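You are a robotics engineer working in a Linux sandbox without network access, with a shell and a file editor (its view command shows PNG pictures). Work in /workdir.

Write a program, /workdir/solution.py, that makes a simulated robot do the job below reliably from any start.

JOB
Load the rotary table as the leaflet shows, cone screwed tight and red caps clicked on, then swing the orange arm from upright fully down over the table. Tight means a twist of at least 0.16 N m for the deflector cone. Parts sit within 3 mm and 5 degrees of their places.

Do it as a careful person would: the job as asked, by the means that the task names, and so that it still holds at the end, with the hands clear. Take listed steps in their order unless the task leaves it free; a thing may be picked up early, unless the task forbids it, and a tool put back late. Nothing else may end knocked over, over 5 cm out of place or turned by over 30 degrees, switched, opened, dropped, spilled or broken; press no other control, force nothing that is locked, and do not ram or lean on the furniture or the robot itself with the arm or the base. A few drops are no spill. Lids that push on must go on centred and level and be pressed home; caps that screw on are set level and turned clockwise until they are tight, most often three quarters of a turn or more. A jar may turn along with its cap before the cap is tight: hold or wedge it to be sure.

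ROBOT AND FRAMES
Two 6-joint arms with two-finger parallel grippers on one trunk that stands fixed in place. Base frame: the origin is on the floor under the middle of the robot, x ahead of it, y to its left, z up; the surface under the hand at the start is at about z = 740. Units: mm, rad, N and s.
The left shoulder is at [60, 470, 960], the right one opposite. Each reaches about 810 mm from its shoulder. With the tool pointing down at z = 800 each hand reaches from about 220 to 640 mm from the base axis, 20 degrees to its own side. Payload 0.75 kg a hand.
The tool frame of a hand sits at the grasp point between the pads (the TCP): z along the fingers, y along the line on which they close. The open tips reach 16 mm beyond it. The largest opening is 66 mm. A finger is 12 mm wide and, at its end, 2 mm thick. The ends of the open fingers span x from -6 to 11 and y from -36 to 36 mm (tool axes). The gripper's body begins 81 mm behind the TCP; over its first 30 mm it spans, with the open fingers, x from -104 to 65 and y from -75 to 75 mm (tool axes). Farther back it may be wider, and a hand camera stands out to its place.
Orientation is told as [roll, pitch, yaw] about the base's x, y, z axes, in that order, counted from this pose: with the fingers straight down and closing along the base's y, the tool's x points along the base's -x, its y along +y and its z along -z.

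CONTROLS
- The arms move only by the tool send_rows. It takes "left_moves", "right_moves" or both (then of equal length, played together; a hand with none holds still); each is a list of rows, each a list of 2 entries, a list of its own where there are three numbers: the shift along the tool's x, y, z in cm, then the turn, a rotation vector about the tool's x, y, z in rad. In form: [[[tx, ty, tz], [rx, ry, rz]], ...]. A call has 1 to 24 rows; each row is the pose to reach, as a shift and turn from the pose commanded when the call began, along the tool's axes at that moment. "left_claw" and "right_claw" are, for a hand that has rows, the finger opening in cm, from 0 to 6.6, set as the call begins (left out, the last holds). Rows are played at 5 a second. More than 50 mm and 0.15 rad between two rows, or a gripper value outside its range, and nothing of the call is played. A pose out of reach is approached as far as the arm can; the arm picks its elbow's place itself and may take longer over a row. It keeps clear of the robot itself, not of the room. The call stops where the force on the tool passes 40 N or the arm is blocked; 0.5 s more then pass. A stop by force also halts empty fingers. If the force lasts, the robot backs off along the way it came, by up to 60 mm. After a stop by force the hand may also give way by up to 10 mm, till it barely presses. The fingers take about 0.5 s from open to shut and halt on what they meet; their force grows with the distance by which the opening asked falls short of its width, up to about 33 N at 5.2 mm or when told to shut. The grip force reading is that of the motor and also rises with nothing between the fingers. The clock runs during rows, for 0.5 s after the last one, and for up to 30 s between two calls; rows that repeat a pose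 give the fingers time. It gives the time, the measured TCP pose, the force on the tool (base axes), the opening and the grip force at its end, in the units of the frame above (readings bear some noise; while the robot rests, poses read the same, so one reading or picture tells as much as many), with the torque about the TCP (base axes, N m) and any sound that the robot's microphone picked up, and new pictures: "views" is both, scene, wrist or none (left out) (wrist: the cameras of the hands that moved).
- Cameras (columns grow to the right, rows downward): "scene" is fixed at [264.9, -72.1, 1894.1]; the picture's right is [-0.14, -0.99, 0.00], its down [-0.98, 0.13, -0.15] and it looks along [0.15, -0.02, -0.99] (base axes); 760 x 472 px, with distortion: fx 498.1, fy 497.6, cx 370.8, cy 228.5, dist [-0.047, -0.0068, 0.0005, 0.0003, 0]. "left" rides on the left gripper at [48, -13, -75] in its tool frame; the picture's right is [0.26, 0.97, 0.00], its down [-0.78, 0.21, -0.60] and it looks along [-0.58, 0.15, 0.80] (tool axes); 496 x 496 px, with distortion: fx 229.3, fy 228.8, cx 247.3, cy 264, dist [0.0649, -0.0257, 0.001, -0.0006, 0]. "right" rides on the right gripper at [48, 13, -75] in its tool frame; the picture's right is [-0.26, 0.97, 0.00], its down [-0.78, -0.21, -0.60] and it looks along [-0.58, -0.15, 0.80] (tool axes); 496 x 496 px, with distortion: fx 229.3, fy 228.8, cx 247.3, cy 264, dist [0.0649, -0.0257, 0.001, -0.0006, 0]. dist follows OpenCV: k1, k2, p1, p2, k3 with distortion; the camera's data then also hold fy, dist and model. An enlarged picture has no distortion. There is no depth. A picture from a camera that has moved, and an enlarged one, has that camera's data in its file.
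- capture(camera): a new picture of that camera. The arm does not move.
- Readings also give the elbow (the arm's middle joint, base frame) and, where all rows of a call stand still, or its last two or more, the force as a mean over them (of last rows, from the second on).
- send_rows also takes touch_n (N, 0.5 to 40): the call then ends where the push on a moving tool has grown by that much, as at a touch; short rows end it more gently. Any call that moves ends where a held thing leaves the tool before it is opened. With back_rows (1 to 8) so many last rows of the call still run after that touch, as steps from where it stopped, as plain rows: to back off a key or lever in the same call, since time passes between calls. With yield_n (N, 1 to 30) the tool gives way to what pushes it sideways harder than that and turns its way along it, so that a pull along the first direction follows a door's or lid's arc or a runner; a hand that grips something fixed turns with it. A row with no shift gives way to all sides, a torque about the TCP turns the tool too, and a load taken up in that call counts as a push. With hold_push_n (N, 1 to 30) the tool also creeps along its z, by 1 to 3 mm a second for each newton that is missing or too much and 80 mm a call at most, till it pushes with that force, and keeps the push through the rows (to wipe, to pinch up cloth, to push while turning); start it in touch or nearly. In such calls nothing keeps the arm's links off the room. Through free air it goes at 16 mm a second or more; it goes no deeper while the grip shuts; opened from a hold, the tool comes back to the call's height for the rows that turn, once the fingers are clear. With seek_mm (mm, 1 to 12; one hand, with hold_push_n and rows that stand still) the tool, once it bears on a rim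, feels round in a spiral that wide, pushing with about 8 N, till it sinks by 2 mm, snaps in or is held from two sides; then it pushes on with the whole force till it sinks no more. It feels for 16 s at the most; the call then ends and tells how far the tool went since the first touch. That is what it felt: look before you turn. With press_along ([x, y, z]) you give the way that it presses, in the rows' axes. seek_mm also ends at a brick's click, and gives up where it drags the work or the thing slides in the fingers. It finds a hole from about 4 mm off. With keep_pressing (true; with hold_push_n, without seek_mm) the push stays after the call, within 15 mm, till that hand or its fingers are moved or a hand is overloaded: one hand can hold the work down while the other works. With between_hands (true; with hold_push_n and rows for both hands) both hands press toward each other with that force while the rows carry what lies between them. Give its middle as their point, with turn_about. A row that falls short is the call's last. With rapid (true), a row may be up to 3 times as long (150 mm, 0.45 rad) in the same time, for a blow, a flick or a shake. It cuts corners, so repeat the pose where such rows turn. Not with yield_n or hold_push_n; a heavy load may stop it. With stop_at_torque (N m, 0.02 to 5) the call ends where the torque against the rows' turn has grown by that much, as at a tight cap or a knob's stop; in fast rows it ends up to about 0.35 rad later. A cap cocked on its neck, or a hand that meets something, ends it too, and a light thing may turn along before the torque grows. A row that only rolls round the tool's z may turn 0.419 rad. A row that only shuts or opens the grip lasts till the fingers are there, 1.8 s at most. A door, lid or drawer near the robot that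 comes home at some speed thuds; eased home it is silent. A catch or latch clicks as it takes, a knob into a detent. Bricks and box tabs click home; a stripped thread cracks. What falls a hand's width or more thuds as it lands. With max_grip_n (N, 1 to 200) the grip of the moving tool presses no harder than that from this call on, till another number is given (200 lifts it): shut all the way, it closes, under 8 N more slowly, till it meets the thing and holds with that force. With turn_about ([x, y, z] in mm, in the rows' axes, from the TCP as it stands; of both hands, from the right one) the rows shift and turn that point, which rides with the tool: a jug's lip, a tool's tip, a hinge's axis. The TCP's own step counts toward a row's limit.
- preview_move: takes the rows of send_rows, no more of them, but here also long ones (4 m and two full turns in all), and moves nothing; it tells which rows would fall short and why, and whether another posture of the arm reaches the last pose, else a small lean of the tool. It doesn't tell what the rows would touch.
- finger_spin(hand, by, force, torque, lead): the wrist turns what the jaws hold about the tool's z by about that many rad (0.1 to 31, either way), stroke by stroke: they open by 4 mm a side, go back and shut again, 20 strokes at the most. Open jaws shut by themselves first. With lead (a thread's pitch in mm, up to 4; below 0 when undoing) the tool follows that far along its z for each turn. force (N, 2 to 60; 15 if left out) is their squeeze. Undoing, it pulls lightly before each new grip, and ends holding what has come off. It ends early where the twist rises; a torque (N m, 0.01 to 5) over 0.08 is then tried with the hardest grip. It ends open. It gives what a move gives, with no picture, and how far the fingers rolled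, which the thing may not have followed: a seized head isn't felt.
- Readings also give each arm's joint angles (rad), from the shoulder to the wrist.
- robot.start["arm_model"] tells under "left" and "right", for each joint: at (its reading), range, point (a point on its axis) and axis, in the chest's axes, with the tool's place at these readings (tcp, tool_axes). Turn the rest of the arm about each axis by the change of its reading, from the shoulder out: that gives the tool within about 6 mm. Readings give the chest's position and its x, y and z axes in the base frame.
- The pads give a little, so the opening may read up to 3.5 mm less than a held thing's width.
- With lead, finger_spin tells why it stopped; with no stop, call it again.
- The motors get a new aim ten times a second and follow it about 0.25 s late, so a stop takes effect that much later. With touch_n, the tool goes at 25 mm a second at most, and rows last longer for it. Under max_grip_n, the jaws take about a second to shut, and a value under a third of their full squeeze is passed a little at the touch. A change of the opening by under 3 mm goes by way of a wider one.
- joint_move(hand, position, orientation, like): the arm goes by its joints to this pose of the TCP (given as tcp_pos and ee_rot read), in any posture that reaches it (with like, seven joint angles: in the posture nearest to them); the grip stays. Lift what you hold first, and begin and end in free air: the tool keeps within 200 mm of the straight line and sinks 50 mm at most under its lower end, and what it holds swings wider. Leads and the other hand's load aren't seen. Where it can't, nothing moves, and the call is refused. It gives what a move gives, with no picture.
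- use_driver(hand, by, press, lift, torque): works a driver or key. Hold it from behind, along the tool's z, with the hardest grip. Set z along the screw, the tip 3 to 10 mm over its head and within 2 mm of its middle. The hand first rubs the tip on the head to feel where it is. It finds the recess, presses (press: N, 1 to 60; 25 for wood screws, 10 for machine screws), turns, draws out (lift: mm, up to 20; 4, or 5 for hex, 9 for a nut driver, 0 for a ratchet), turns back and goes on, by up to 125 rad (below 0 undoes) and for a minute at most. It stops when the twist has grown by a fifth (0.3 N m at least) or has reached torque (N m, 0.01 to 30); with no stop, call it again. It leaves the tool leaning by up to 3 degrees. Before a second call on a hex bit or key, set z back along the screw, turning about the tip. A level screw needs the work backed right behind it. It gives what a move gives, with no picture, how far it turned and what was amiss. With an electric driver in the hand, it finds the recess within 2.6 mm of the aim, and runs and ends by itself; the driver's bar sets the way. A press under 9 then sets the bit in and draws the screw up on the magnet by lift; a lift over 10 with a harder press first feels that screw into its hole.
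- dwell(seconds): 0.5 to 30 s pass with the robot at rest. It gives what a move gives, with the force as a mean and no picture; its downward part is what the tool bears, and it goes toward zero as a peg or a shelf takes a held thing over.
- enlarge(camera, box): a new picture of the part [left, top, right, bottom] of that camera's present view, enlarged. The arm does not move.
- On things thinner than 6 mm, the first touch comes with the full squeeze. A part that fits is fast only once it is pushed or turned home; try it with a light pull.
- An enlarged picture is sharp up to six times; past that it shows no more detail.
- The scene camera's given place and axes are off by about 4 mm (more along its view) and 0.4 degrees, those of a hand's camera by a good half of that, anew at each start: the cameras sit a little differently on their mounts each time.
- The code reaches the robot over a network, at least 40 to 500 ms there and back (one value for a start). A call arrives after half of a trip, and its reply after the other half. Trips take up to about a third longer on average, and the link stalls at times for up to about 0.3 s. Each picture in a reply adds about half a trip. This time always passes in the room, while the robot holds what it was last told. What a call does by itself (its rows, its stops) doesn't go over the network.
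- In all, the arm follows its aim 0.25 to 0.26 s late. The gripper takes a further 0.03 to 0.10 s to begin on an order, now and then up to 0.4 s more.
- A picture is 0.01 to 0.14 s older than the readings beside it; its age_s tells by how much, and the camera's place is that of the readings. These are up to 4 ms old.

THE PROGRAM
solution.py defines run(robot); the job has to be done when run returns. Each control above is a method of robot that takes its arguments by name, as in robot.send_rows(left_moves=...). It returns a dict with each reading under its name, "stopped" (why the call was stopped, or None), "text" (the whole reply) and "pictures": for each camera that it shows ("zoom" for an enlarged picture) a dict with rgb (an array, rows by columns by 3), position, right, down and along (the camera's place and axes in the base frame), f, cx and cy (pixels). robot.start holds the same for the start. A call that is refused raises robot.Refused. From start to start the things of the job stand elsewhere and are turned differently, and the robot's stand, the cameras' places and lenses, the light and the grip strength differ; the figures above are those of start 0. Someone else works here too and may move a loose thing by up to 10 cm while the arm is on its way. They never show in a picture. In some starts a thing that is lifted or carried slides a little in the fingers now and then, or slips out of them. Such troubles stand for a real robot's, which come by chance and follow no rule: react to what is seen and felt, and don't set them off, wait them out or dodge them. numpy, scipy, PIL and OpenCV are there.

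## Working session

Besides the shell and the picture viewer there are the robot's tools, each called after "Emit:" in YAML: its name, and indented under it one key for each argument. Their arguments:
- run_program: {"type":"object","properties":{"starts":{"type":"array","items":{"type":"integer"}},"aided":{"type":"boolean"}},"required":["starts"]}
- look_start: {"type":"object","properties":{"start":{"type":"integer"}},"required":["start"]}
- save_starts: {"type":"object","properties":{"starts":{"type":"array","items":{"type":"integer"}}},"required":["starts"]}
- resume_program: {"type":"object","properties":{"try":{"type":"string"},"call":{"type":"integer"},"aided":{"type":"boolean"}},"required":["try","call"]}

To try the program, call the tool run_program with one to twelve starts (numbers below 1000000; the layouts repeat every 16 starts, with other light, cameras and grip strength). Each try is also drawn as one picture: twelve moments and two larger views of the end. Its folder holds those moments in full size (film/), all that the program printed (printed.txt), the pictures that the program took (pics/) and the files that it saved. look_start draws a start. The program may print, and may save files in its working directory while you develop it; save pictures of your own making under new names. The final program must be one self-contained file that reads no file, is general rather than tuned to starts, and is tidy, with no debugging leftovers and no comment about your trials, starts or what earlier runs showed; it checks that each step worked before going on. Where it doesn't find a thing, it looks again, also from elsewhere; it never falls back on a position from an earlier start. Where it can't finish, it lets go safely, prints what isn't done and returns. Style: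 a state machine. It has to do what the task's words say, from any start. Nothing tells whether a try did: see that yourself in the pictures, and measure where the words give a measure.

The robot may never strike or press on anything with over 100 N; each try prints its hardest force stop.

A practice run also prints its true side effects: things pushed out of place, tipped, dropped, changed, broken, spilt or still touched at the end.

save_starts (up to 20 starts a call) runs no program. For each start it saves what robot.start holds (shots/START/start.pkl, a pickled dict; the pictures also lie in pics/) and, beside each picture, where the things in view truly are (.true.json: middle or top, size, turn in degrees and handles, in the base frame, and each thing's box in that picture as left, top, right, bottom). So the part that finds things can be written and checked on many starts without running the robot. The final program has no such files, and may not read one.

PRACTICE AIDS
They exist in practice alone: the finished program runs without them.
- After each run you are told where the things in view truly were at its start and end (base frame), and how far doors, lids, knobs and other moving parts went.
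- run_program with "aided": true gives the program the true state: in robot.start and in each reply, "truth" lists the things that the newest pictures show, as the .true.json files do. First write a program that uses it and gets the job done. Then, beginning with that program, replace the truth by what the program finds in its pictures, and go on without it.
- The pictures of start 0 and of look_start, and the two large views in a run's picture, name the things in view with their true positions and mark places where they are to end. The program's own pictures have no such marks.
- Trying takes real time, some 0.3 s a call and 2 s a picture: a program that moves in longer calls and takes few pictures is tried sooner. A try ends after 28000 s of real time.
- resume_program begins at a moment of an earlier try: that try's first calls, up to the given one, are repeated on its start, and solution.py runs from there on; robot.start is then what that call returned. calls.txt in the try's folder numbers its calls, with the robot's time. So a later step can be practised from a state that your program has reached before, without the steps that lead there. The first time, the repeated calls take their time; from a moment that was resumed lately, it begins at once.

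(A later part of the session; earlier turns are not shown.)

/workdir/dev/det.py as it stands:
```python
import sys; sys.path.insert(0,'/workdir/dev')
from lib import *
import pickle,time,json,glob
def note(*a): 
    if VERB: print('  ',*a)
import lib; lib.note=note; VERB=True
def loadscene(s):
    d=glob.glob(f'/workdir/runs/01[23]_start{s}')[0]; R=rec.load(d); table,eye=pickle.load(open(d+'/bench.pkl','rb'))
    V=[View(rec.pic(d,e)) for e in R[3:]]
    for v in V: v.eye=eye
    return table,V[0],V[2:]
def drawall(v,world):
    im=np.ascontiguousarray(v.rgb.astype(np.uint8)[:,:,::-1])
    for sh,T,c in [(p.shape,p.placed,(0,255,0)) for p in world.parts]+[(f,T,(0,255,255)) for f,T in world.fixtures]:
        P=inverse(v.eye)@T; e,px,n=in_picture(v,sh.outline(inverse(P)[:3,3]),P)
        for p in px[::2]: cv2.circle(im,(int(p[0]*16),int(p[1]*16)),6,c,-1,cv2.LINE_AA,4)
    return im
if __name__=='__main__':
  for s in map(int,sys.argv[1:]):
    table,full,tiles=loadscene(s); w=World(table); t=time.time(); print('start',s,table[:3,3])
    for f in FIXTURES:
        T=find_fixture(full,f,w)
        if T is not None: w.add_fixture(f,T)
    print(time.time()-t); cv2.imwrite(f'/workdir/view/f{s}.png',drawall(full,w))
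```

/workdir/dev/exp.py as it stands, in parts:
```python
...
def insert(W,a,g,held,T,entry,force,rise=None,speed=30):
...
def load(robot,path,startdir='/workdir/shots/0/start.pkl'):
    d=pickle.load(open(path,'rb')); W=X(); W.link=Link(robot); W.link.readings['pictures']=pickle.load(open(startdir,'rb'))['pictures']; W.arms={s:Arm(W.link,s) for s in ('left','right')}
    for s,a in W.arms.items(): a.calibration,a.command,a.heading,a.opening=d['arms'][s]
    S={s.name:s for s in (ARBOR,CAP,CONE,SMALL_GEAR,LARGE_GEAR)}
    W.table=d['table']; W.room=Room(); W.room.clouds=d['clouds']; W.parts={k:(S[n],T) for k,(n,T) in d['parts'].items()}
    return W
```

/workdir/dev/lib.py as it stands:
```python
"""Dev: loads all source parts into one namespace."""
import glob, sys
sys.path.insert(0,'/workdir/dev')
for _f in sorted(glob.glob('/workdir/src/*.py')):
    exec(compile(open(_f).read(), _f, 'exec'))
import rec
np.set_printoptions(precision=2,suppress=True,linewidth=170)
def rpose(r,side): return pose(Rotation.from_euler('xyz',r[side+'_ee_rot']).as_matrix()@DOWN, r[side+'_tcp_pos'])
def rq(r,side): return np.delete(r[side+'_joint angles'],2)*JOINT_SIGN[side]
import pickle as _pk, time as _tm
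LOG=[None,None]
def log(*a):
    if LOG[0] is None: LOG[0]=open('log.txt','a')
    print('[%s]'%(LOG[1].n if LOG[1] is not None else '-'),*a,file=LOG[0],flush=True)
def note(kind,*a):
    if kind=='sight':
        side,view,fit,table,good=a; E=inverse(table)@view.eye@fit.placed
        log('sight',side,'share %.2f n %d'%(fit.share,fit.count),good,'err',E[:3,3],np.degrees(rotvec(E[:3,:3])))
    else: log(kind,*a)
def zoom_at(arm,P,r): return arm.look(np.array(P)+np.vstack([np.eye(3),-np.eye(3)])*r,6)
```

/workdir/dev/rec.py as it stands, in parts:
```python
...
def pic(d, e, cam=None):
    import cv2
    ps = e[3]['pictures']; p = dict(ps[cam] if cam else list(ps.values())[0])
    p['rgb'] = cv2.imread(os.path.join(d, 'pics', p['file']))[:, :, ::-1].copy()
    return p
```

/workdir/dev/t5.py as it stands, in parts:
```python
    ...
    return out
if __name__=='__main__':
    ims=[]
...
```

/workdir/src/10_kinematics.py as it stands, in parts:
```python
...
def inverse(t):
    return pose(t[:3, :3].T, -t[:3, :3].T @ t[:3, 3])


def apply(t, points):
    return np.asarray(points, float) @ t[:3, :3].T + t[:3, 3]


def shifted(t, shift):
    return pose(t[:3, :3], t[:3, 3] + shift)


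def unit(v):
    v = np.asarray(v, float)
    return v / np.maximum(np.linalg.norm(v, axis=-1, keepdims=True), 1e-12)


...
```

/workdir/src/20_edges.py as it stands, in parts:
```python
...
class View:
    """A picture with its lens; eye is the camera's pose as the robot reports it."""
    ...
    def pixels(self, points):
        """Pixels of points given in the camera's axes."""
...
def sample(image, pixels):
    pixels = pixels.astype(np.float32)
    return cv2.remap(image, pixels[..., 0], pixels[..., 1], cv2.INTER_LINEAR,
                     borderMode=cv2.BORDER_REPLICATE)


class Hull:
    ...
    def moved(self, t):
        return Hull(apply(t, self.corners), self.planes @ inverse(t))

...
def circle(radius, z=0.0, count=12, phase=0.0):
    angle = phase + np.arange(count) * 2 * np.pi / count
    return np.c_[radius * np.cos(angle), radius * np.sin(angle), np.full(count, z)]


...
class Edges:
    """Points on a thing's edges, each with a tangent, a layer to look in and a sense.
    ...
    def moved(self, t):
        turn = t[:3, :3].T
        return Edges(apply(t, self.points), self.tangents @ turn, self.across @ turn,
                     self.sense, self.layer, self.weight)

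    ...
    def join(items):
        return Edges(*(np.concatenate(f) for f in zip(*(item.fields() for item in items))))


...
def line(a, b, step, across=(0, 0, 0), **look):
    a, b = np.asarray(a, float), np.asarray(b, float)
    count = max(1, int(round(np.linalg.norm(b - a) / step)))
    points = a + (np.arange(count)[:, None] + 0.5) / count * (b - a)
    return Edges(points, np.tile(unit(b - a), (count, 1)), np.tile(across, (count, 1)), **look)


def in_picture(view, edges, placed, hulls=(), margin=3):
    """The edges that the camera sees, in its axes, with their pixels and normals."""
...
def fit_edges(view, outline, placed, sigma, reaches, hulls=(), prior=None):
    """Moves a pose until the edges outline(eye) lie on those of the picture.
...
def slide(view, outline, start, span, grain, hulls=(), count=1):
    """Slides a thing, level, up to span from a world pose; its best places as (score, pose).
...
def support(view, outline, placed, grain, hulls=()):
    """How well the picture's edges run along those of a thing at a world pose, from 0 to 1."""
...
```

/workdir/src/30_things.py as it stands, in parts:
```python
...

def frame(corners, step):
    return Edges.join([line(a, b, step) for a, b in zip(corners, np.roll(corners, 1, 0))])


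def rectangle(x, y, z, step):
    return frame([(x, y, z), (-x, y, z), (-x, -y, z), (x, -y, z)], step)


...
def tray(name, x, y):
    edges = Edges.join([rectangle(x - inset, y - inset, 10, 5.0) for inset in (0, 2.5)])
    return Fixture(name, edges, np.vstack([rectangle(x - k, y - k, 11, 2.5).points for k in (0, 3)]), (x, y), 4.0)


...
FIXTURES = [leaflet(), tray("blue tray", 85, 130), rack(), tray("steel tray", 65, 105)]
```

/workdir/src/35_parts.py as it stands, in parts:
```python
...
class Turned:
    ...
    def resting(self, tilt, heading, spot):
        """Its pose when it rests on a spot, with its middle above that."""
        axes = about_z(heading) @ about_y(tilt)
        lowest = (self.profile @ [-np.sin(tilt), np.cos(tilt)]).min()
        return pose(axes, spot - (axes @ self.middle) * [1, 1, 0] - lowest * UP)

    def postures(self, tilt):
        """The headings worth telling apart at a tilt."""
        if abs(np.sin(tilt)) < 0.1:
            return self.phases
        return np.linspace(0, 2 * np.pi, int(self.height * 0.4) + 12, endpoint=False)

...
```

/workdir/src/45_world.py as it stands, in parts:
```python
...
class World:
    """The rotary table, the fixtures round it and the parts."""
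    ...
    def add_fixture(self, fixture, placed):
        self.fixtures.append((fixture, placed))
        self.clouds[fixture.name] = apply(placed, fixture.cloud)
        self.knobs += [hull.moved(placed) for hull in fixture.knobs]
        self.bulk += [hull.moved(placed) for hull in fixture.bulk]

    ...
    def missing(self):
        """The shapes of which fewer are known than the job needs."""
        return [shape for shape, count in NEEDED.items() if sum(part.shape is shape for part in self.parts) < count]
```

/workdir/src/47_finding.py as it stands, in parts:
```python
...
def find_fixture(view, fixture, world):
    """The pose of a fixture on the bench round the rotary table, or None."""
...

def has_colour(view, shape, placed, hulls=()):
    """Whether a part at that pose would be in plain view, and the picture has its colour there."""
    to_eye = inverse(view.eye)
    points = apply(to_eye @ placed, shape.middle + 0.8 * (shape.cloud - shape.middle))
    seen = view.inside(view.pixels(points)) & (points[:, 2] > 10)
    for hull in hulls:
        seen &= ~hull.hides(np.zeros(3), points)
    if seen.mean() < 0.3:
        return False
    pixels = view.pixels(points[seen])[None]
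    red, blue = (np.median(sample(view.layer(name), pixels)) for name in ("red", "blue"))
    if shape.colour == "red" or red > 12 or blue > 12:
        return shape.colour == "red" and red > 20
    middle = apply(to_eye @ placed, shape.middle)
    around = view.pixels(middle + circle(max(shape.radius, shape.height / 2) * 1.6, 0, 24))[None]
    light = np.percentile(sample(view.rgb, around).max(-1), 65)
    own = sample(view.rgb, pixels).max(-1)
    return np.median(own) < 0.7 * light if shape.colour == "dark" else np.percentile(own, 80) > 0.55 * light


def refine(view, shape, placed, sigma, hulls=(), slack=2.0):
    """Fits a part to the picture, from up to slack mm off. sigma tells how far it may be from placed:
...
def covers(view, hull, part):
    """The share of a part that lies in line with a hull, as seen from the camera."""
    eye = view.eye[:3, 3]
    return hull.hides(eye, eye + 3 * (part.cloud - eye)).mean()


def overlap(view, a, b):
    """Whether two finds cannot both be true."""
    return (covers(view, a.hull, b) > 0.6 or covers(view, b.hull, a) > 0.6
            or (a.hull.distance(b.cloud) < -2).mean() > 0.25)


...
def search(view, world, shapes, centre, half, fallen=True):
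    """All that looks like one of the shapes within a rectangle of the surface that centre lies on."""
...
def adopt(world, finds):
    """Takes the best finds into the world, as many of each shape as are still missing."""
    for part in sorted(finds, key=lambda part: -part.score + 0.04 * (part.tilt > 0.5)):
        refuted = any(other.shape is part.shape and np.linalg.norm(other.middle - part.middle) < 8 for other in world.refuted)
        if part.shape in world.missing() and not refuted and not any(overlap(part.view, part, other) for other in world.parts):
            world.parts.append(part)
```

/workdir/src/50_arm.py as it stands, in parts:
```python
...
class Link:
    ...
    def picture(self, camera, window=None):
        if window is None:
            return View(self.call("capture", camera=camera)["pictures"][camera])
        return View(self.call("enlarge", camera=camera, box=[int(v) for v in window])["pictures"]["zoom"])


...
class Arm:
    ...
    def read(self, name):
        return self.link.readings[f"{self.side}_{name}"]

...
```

View /workdir/view/a.png

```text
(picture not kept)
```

```bash
cd /workdir; cat > dev/t10.py <<'E'
from det import *
import lib
ims=[]
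def tr(x,y,h,t,f):
    def outline(eye):
        e=[]
        for (dx,dy,z,w) in ((0,0,h,1),(t,t,h,1),(0,0,0,1),(t,t,f,.5)):
            X,Y=x-dx,y-dy
            for n,a,b in (((1,0),(X,-Y+8),(X,Y-8)),((-1,0),(-X,-Y+8),(-X,Y-8)),((0,1),(-X+8,Y),(X-8,Y)),((0,-1),(-X+8,-Y),(X-8,-Y))):
                out=(eye[:2]-a)@n/eye[2]
                if z==h or (z==0 and out>0.05) or (z==f and out<-0.05): e.append(line((*a,z),(*b,z),3,weight=w))
        return Edges.join(e)
    return outline
for k,p0 in ((1,[85,130,13,2.5,3]),(3,[65,105,13,2.5,3])):
  S=[]
  for s in (1,4,15,10,14,8):
    table,full,tiles=loadscene(s); w=World(table)
    for f in FIXTURES:
        T=find_fixture(full,f,w)
        if T is not None: w.add_fixture(f,T)
    f,T=w.fixtures[k]
    v=min(tiles,key=lambda v:np.linalg.norm((v.pixels(apply(inverse(v.eye),T[:3,3]))-v.size/2)/v.size))
    S.append([v,T])
  def cost(p,wide=False):
    o=tr(*p); tot=[]
    for e in S:
        v,T=e
        if wide: T=slide(v,o,T,12,0.8)[0][1]
        T=v.eye@fit_edges(v,o,inverse(v.eye)@T,[8,8,.3,.002,.002,.04],(4,3,2,2)).placed; 
        if wide: e[1]=T
        tot.append(support(v,o,T,0.5))
    return np.mean(tot)
  p=np.array(p0,float); best=cost(p,True)
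  for st in (2,1,1,.5):
    for i in range(5):
        for d in (-st,st):
            q=p.copy(); q[i]+=d
            if q.min()<=0: continue
            c=cost(q)
            if c>best: best,p=c,q
    best=cost(p,True); print(p,best)
  for v,T in S[:3]:
    im=np.ascontiguousarray(v.rgb.astype(np.uint8)[:,:,::-1]); P=inverse(v.eye)@T; e,px,n=in_picture(v,tr(*p)(inverse(P)[:3,3]),P)
    for q in px[::3]: cv2.circle(im,(int(q[0]*16),int(q[1]*16)),6,(0,255,0),-1,cv2.LINE_AA,4)
    c=v.pixels(P[:3,3]); ims.append(cv2.getRectSubPix(im,(500,400),(float(c[0]),float(c[1]))))
cv2.imwrite('view/a.png',np.vstack([np.hstack(ims[:3]),np.hstack(ims[3:])]))
E
python3 dev/t10.py | grep -v fixture
```

```text
[ 85.  130.   11.    0.5   5. ] 0.9209851578517201
[ 85.  129.   10.    0.5   4. ] 0.9289509360212361
[ 85.  129.    9.    0.5   3. ] 0.93284987077867
[ 85.  129.    8.5   0.5   2.5] 0.9348351027448564
[ 65.  105.   11.    0.5   5. ] 0.8293546013491321
[ 64.  105.   10.    0.5   4. ] 0.8556583008117163
[ 64.  105.    9.    0.5   3. ] 0.8565551518124715
[ 64.  105.    8.5   0.5   2.5] 0.8609681929159203
```

View /workdir/view/a.png

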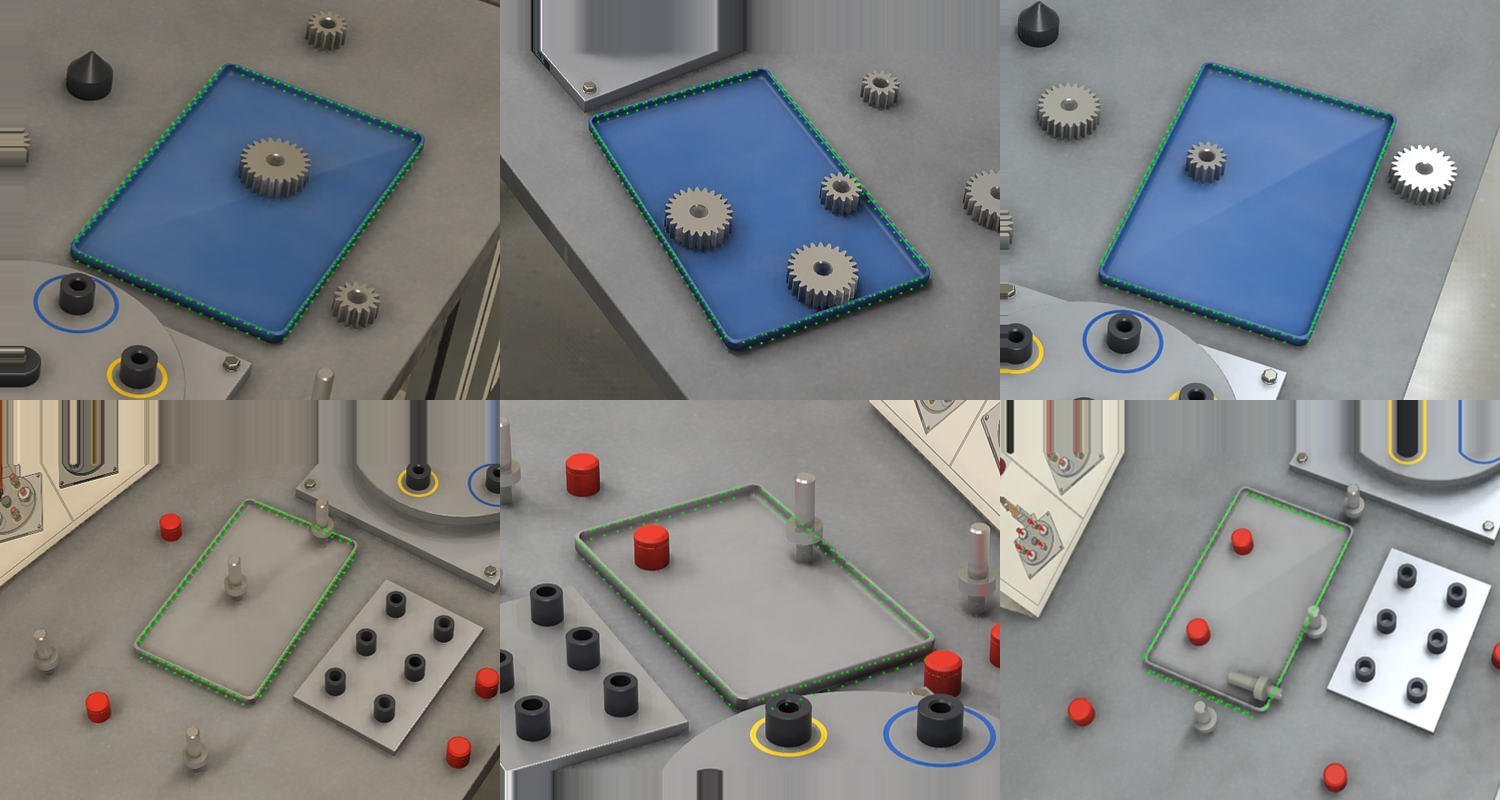

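```bash
cd /workdir; cat > dev/t10.py <<'E'
from det import *
import lib
from PIL import Image
rows=[]
for k,(X,Y) in ((1,(85,130)),(3,(65,105))):
  for s in (4,1,10,9):
    table,full,tiles=loadscene(s); w=World(table)
    for f in FIXTURES:
        T=find_fixture(full,f,w)
        if T is not None: w.add_fixture(f,T)
    f,T=w.fixtures[k]
    v=min(tiles,key=lambda v:np.linalg.norm((v.pixels(apply(inverse(v.eye),T[:3,3]))-v.size/2)/v.size))
    T=v.eye@fit_edges(v,f.outline,inverse(v.eye)@T,[8,8,.3,.002,.002,.04],(4,3,2,2)).placed; T[2,3]=740
    eye=apply(inverse(T),v.eye[:3,3]); row=[]
    for n,H,L in (((1,0),X,Y),((-1,0),X,Y),((0,1),Y,X),((0,-1),Y,X)):
        n=np.array([*n,0.]); t=np.cross(UP,n); o=np.arange(-20,20,.125); a=np.linspace(-L+10,L-10,60)
        P=(H+o)[None,:,None]*n+a[:,None,None]*t
        im=sample(v.rgb,v.pixels(apply(inverse(v.eye)@T,P))); pr=np.median(im,0); pr=np.clip((pr-pr.min())/(np.ptp(pr))*255,0,255)
        im=np.ascontiguousarray(np.tile(pr[None],(70,1,1)).astype(np.uint8)[:,:,::-1])
        for x in range(0,320,40): cv2.line(im,(x,0),(x,10),(0,255,0),1)
        for x in range(0,320,8): cv2.line(im,(x,0),(x,4),(0,255,0),1)
        cv2.putText(im,'%.2f'%(-(eye-H*n)@n/eye[2]),(2,60),0,.6,(0,0,255),2); row+=[im,np.zeros((70,10,3),np.uint8)]
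    rows+=[np.hstack(row),np.zeros((6,1320,3),np.uint8)]
cv2.imwrite('view/a.png',np.vstack(rows))
E
python3 dev/t10.py | grep -v fixture
```

```text
(no output)
```

View /workdir/view/a.png

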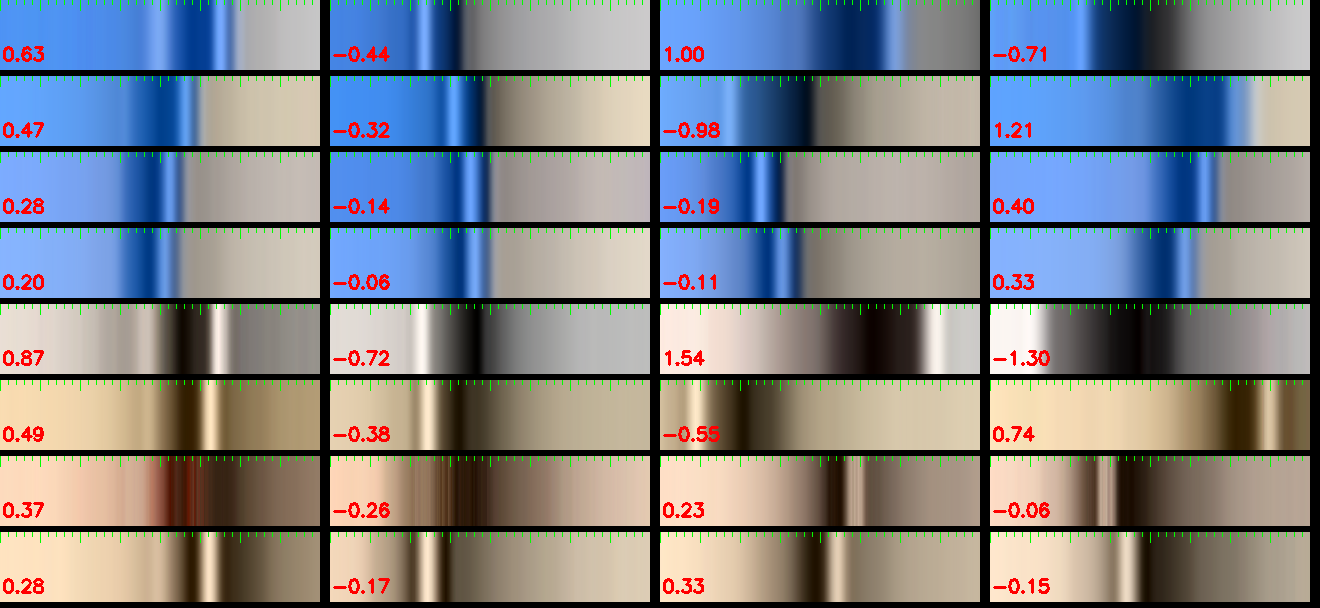

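```bash
cd /workdir; python3 - <<'E'
p='src/30_things.py'; s=open(p).read()
s=s.replace('''def frame(corners, step):
    return Edges.join([line(a, b, step) for a, b in zip(corners, np.roll(corners, 1, 0))])


def rectangle(x, y, z, step):
    return frame([(x, y, z), (-x, y, z), (-x, -y, z), (x, -y, z)], step)
''','''def frame(corners, step, **look):
    corners = np.asarray(corners, float)
    return Edges.join([line(a, b, step, unit((a + b) / 2 - corners.mean(0)), **look)
                       for a, b in zip(corners, np.roll(corners, 1, 0))])


def rectangle(x, y, z, step, **look):
    return frame([(x, y, z), (-x, y, z), (-x, -y, z), (x, -y, z)], step, **look)
''')
s=s.replace('''Edges.join([rectangle(x - inset, y - inset, 10, 5.0) for inset in (0, 2.5)])''','''Edges.join([rectangle(x - inset, y - inset, 10, 5.0, sense=sense) for inset, sense in ((0.2, -1), (2.8, 1))])''')
open(p,'w').write(s)
p='src/47_finding.py'; s=open(p).read()
s=s.replace('''def has_colour''','''def refine_fixture(view, fixture, placed):
    """A fixture's pose from a closer picture."""
    starts = [shifted(placed, [x, y, 0]) for x, y in product((-6, -3, 0, 3, 6), repeat=2)]
    fits = [fit_edges(view, fixture.outline, inverse(view.eye) @ start, [4, 4, 0.3, 0.002, 0.002, 0.04], (5, 3, 2, 2))
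            for start in starts]
    return view.eye @ max(fits, key=lambda fit: fit.share).placed


def has_colour''')
open(p,'w').write(s)
E
cat > dev/det.py <<'E'
import sys; sys.path.insert(0,'/workdir/dev')
from lib import *
import pickle,time,json,glob,os
VERB=False
def note(*a): 
    if VERB: print('  ',*a)
import lib; lib.note=note
def loadscene(s):
    d=glob.glob(f'/workdir/runs/01[23]_start{s}')[0]; R=rec.load(d); table,eye=pickle.load(open(d+'/bench.pkl','rb'))
    V=[View(rec.pic(d,e)) for e in R[3:]]
    for v in V: v.eye=eye
    return table,V[0],V[2:]
def drawall(v,world,parts=None):
    im=np.ascontiguousarray(v.rgb.astype(np.uint8)[:,:,::-1])
    for sh,T,c in [(p.shape,p.placed,(0,255,0)) for p in (world.parts if parts is None else parts)]+[(f,T,(0,255,255)) for f,T in world.fixtures]:
        P=inverse(v.eye)@T; e,px,n=in_picture(v,sh.outline(inverse(P)[:3,3]),P)
        for p in px[::2]: cv2.circle(im,(int(p[0]*16),int(p[1]*16)),6,c,-1,cv2.LINE_AA,4)
    return im
def best_tile(tiles,P): return min(tiles,key=lambda v:np.abs((v.pixels(apply(inverse(v.eye),P))-v.size/2)/v.size).max())
def fixtures(s,table,full,tiles):
    w=World(table); fn=f'/workdir/dev/cache/fix{s}.pkl'
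    if os.path.exists(fn):
        for f,T in zip(FIXTURES,pickle.load(open(fn,'rb'))): w.add_fixture(f,T)
        return w
    for f in FIXTURES:
        T=find_fixture(full,f,w)
        if not f.bulk: T=refine_fixture(best_tile(tiles,T[:3,3]),f,T)
        w.add_fixture(f,T)
    pickle.dump([T for f,T in w.fixtures],open(fn,'wb')); return w
def truth(s): return [(t['name'].replace('mask ',''),np.array(t['centre']),t['tilt']) for t in json.load(open(f'/workdir/shots/{s}/pics/000_scene.true.json'))['things']]
def compare(s,w):
    tr=truth(s); P=w.parts; off=np.zeros(3)
    for _ in range(2):
        d=[min([p.middle-c for p in P if p.shape.name==n]+[np.ones(3)*99],key=lambda d:np.linalg.norm(d-off)) for n,c,t in tr]; off=np.median(d,0)
    out=[];used=set()
    for n,c,t in tr:
        p=min([p for p in P if p.shape.name==n],key=lambda p:np.linalg.norm(p.middle-c-off),default=None)
        if p is None or np.linalg.norm(p.middle-c-off)>9 or abs(np.degrees(p.tilt)-t)>20: out.append(f'MISS {n} {c-w.table[:3,3]} {t}')
        else: used.add(id(p))
    for p in P:
        if id(p) not in used and p.shape not in (CAP,CONE): out.append(f'FALSE {p.shape.name} {p.middle-w.table[:3,3]} {np.degrees(p.tilt):.0f} {p.score:.2f}')
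    return off,out
if __name__=='__main__':
  for s in map(int,sys.argv[1:]):
    table,full,tiles=loadscene(s); w=fixtures(s,table,full,tiles); t=time.time()
    finds=[]
    for v,(x,y) in zip(tiles,product((-130,50,230),(-360,0,360))):
        finds+=search(v,w,list(NEEDED),apply(table,[x,y,-48]),(90,180))
    adopt(w,finds); off,out=compare(s,w)
    rest=[p for p in finds if not any(overlap(p.view,p,o) for o in w.parts)]
    print('start',s,'t %.0f'%(time.time()-t),'off',off,'missing',[m.name for m in w.missing()],'low',[(p.shape.name,round(float(p.score),2)) for p in sorted(w.parts,key=lambda p:p.score)[:3]],'rest',[(p.shape.name,round(float(p.score),2)) for p in sorted(rest,key=lambda p:-p.score)[:3]],flush=True)
    for o in out: print('    ',o)
    ims=[cv2.resize(drawall(v,w),(760,472)) for v in tiles]; cv2.imwrite(f'/workdir/view/f{s}.png',np.vstack([np.hstack(ims[i:i+3][::-1]) for i in (6,3,0)]))
    pickle.dump([(p.shape.name,p.placed,p.score) for p in w.parts],open(f'/workdir/dev/cache/parts{s}.pkl','wb'))
E
mkdir -p dev/cache; export OMP_NUM_THREADS=1 OPENBLAS_NUM_THREADS=1; (timeout 550 python3 dev/det.py 0 > /tmp/a.txt 2>&1 & timeout 550 python3 dev/det.py 4 > /tmp/b.txt 2>&1; wait); cat /tmp/a.txt /tmp/b.txt
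```

```text
start 0 t 67 off [0.79 2.05 0.05] missing [] low [('arbor', 0.45), ('arbor', 0.57), ('large gear', 0.74)] rest [('small gear', 0.75), ('small gear', 0.75), ('small gear', 0.74)]
     MISS arbor [-145.16  314.86  -38.  ] 100
     FALSE arbor [-111.3   112.91   -9.5 ] 0 0.45
start 4 t 88 off [ 1.36 -0.56  0.07] missing [] low [('arbor', 0.49), ('arbor', 0.49), ('arbor', 0.57)] rest [('small gear', 0.67), ('small gear', 0.67), ('small gear', 0.67)]
     MISS small gear [ 115.1  -231.75  -40.  ] 0
     FALSE small gear [-234.11  444.03  -31.99] 79 0.68
```

```bash
cd /workdir; python3 -c "
import cv2
im=cv2.imread('view/f0.png'); cv2.imwrite('view/a.png',cv2.resize(im,None,fx=.8,fy=.8,interpolation=cv2.INTER_AREA))"
```

```text
(no output)
```

View /workdir/view/a.png

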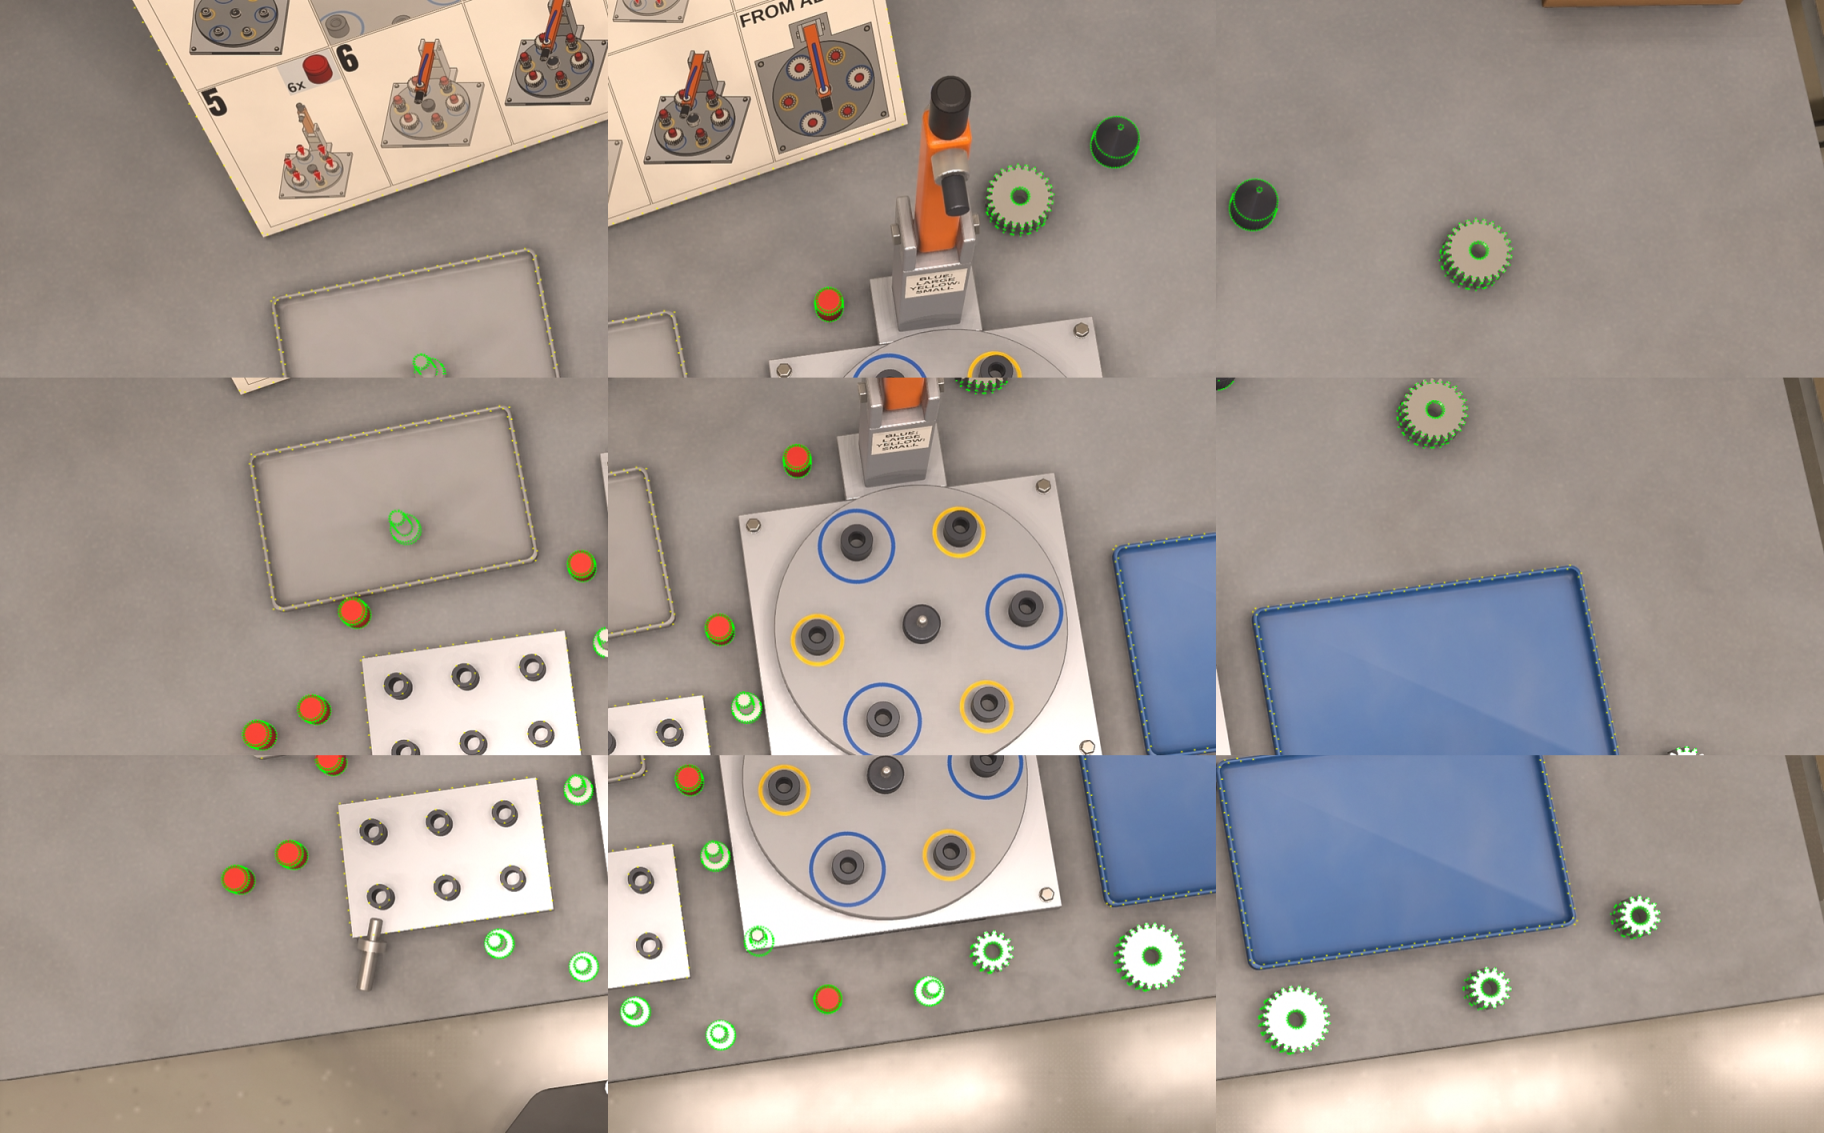

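```bash
cd /workdir; cat > dev/t11.py <<'E'
from det import *
s=int(sys.argv[1]); sh={'a':ARBOR,'s':SMALL_GEAR,'l':LARGE_GEAR,'c':CAP,'k':CONE}[sys.argv[2]]; P=np.array([float(sys.argv[3]),float(sys.argv[4]),-48])
table,full,tiles=loadscene(s); w=fixtures(s,table,full,tiles); P=P+table[:3,3]
v=best_tile(tiles,P); hulls=[h.moved(inverse(v.eye)) for h in w.bulk]
step=max(1.2,1.5*np.linalg.norm(P-v.eye[:3,3])/v.focal[0]); ims=[]
for tilt in sh.tilts:
    t=time.time()
    tries=[hit for h in sh.postures(tilt) for hit in slide(v,lambda e:sh.outline(e,step),sh.resting(tilt,h,P),30,1.0,count=5)]
    print('tilt',tilt,time.time()-t)
    for sc,T in sorted(tries,key=lambda t:-t[0])[:4]:
        t=time.time(); p=refine(v,sh,T,(4,1.,.01),hulls,3.); print('  %.2f -> %.2f'%(sc,p.score),p.middle-table[:3,3],np.degrees(p.tilt),has_colour(v,sh,T,hulls),max(covers(v,k,p) for k in w.knobs),time.time()-t)
        c=v.pixels(apply(inverse(v.eye),P+[0,0,15])); ims.append(cv2.resize(cv2.getRectSubPix(drawall(v,w,[p]),(150,150),(float(c[0]),float(c[1]))),(375,375),interpolation=cv2.INTER_CUBIC))
cv2.imwrite('view/a.png',np.vstack([np.hstack(ims[i:i+4]) for i in range(0,len(ims),4)]))
E
export OMP_NUM_THREADS=1 OPENBLAS_NUM_THREADS=1; python3 dev/t11.py 4 s 115 -231; cp view/a.png view/b.png; python3 dev/t11.py 0 a -145 315; python3 -c "
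import cv2,numpy as np
cv2.imwrite('view/a.png',np.vstack([cv2.imread('view/a.png')[375:],cv2.imread('view/b.png')[:375]]))"
```

```text
tilt 0.0 0.0688319206237793
  0.61 -> 0.63 [ 114.97 -231.96  -39.98] 0.05336199872030497 True 0.0 0.058641672134399414
  0.49 -> 0.63 [ 114.95 -231.98  -39.96] 0.06331192586372944 True 0.0 0.017215728759765625
  0.45 -> 0.62 [ 114.99 -231.95  -39.99] 0.04392734720792151 True 0.0 0.01621246337890625
  0.40 -> 0.43 [ 114.92 -231.87  -39.94] 0.0766942982804388 True 0.0 0.016244173049926758
tilt 1.5707963267948966 0.05105137825012207
  0.40 -> 0.48 [ 120.56 -227.32  -31.98] 81.44998150699745 True 0.0 0.01761770248413086
  0.40 -> 0.48 [ 120.56 -227.32  -31.98] 98.55094663744471 True 0.0 0.016392946243286133
  0.35 -> 0.30 [ 104.12 -245.16  -31.88] 87.9497712675276 True 0.0 0.016101360321044922
  0.35 -> 0.30 [ 104.12 -245.16  -31.88] 92.05022550598741 True 0.0 0.016544580459594727
tilt 0.0 0.021907567977905273
  0.22 -> 0.22 [-123.56  314.5   -19.5 ] 0.03053631876130814 True 0.0 0.11126947402954102
  0.16 -> 0.14 [-127.91  301.19  -19.51] 0.08762060242588905 True 0.0 0.029746294021606445
  0.15 -> 0.14 [-120.68  288.54  -19.49] 0.042360412823315374 True 0.010362694300518135 0.02965831756591797
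  0.12 -> 0.09 [-128.69  287.6   -19.5 ] 0.07183231161200013 True 0.0 0.02902364730834961
tilt 1.7313666179783749 0.12194013595581055
  0.41 -> 0.46 [-144.65  316.68  -37.74] 100.11915405727896 True 0.0 0.0303952693939209
  0.39 -> 0.37 [-145.84  312.99  -37.68] 100.80992516652938 True 0.0 0.02925872802734375
  0.30 -> 0.27 [-143.65  321.89  -37.68] 98.25477535063095 True 0.0 0.03008580207824707
  0.27 -> 0.25 [-143.27  313.13  -37.69] 106.67857740511653 True 0.0 0.030014514923095703
```

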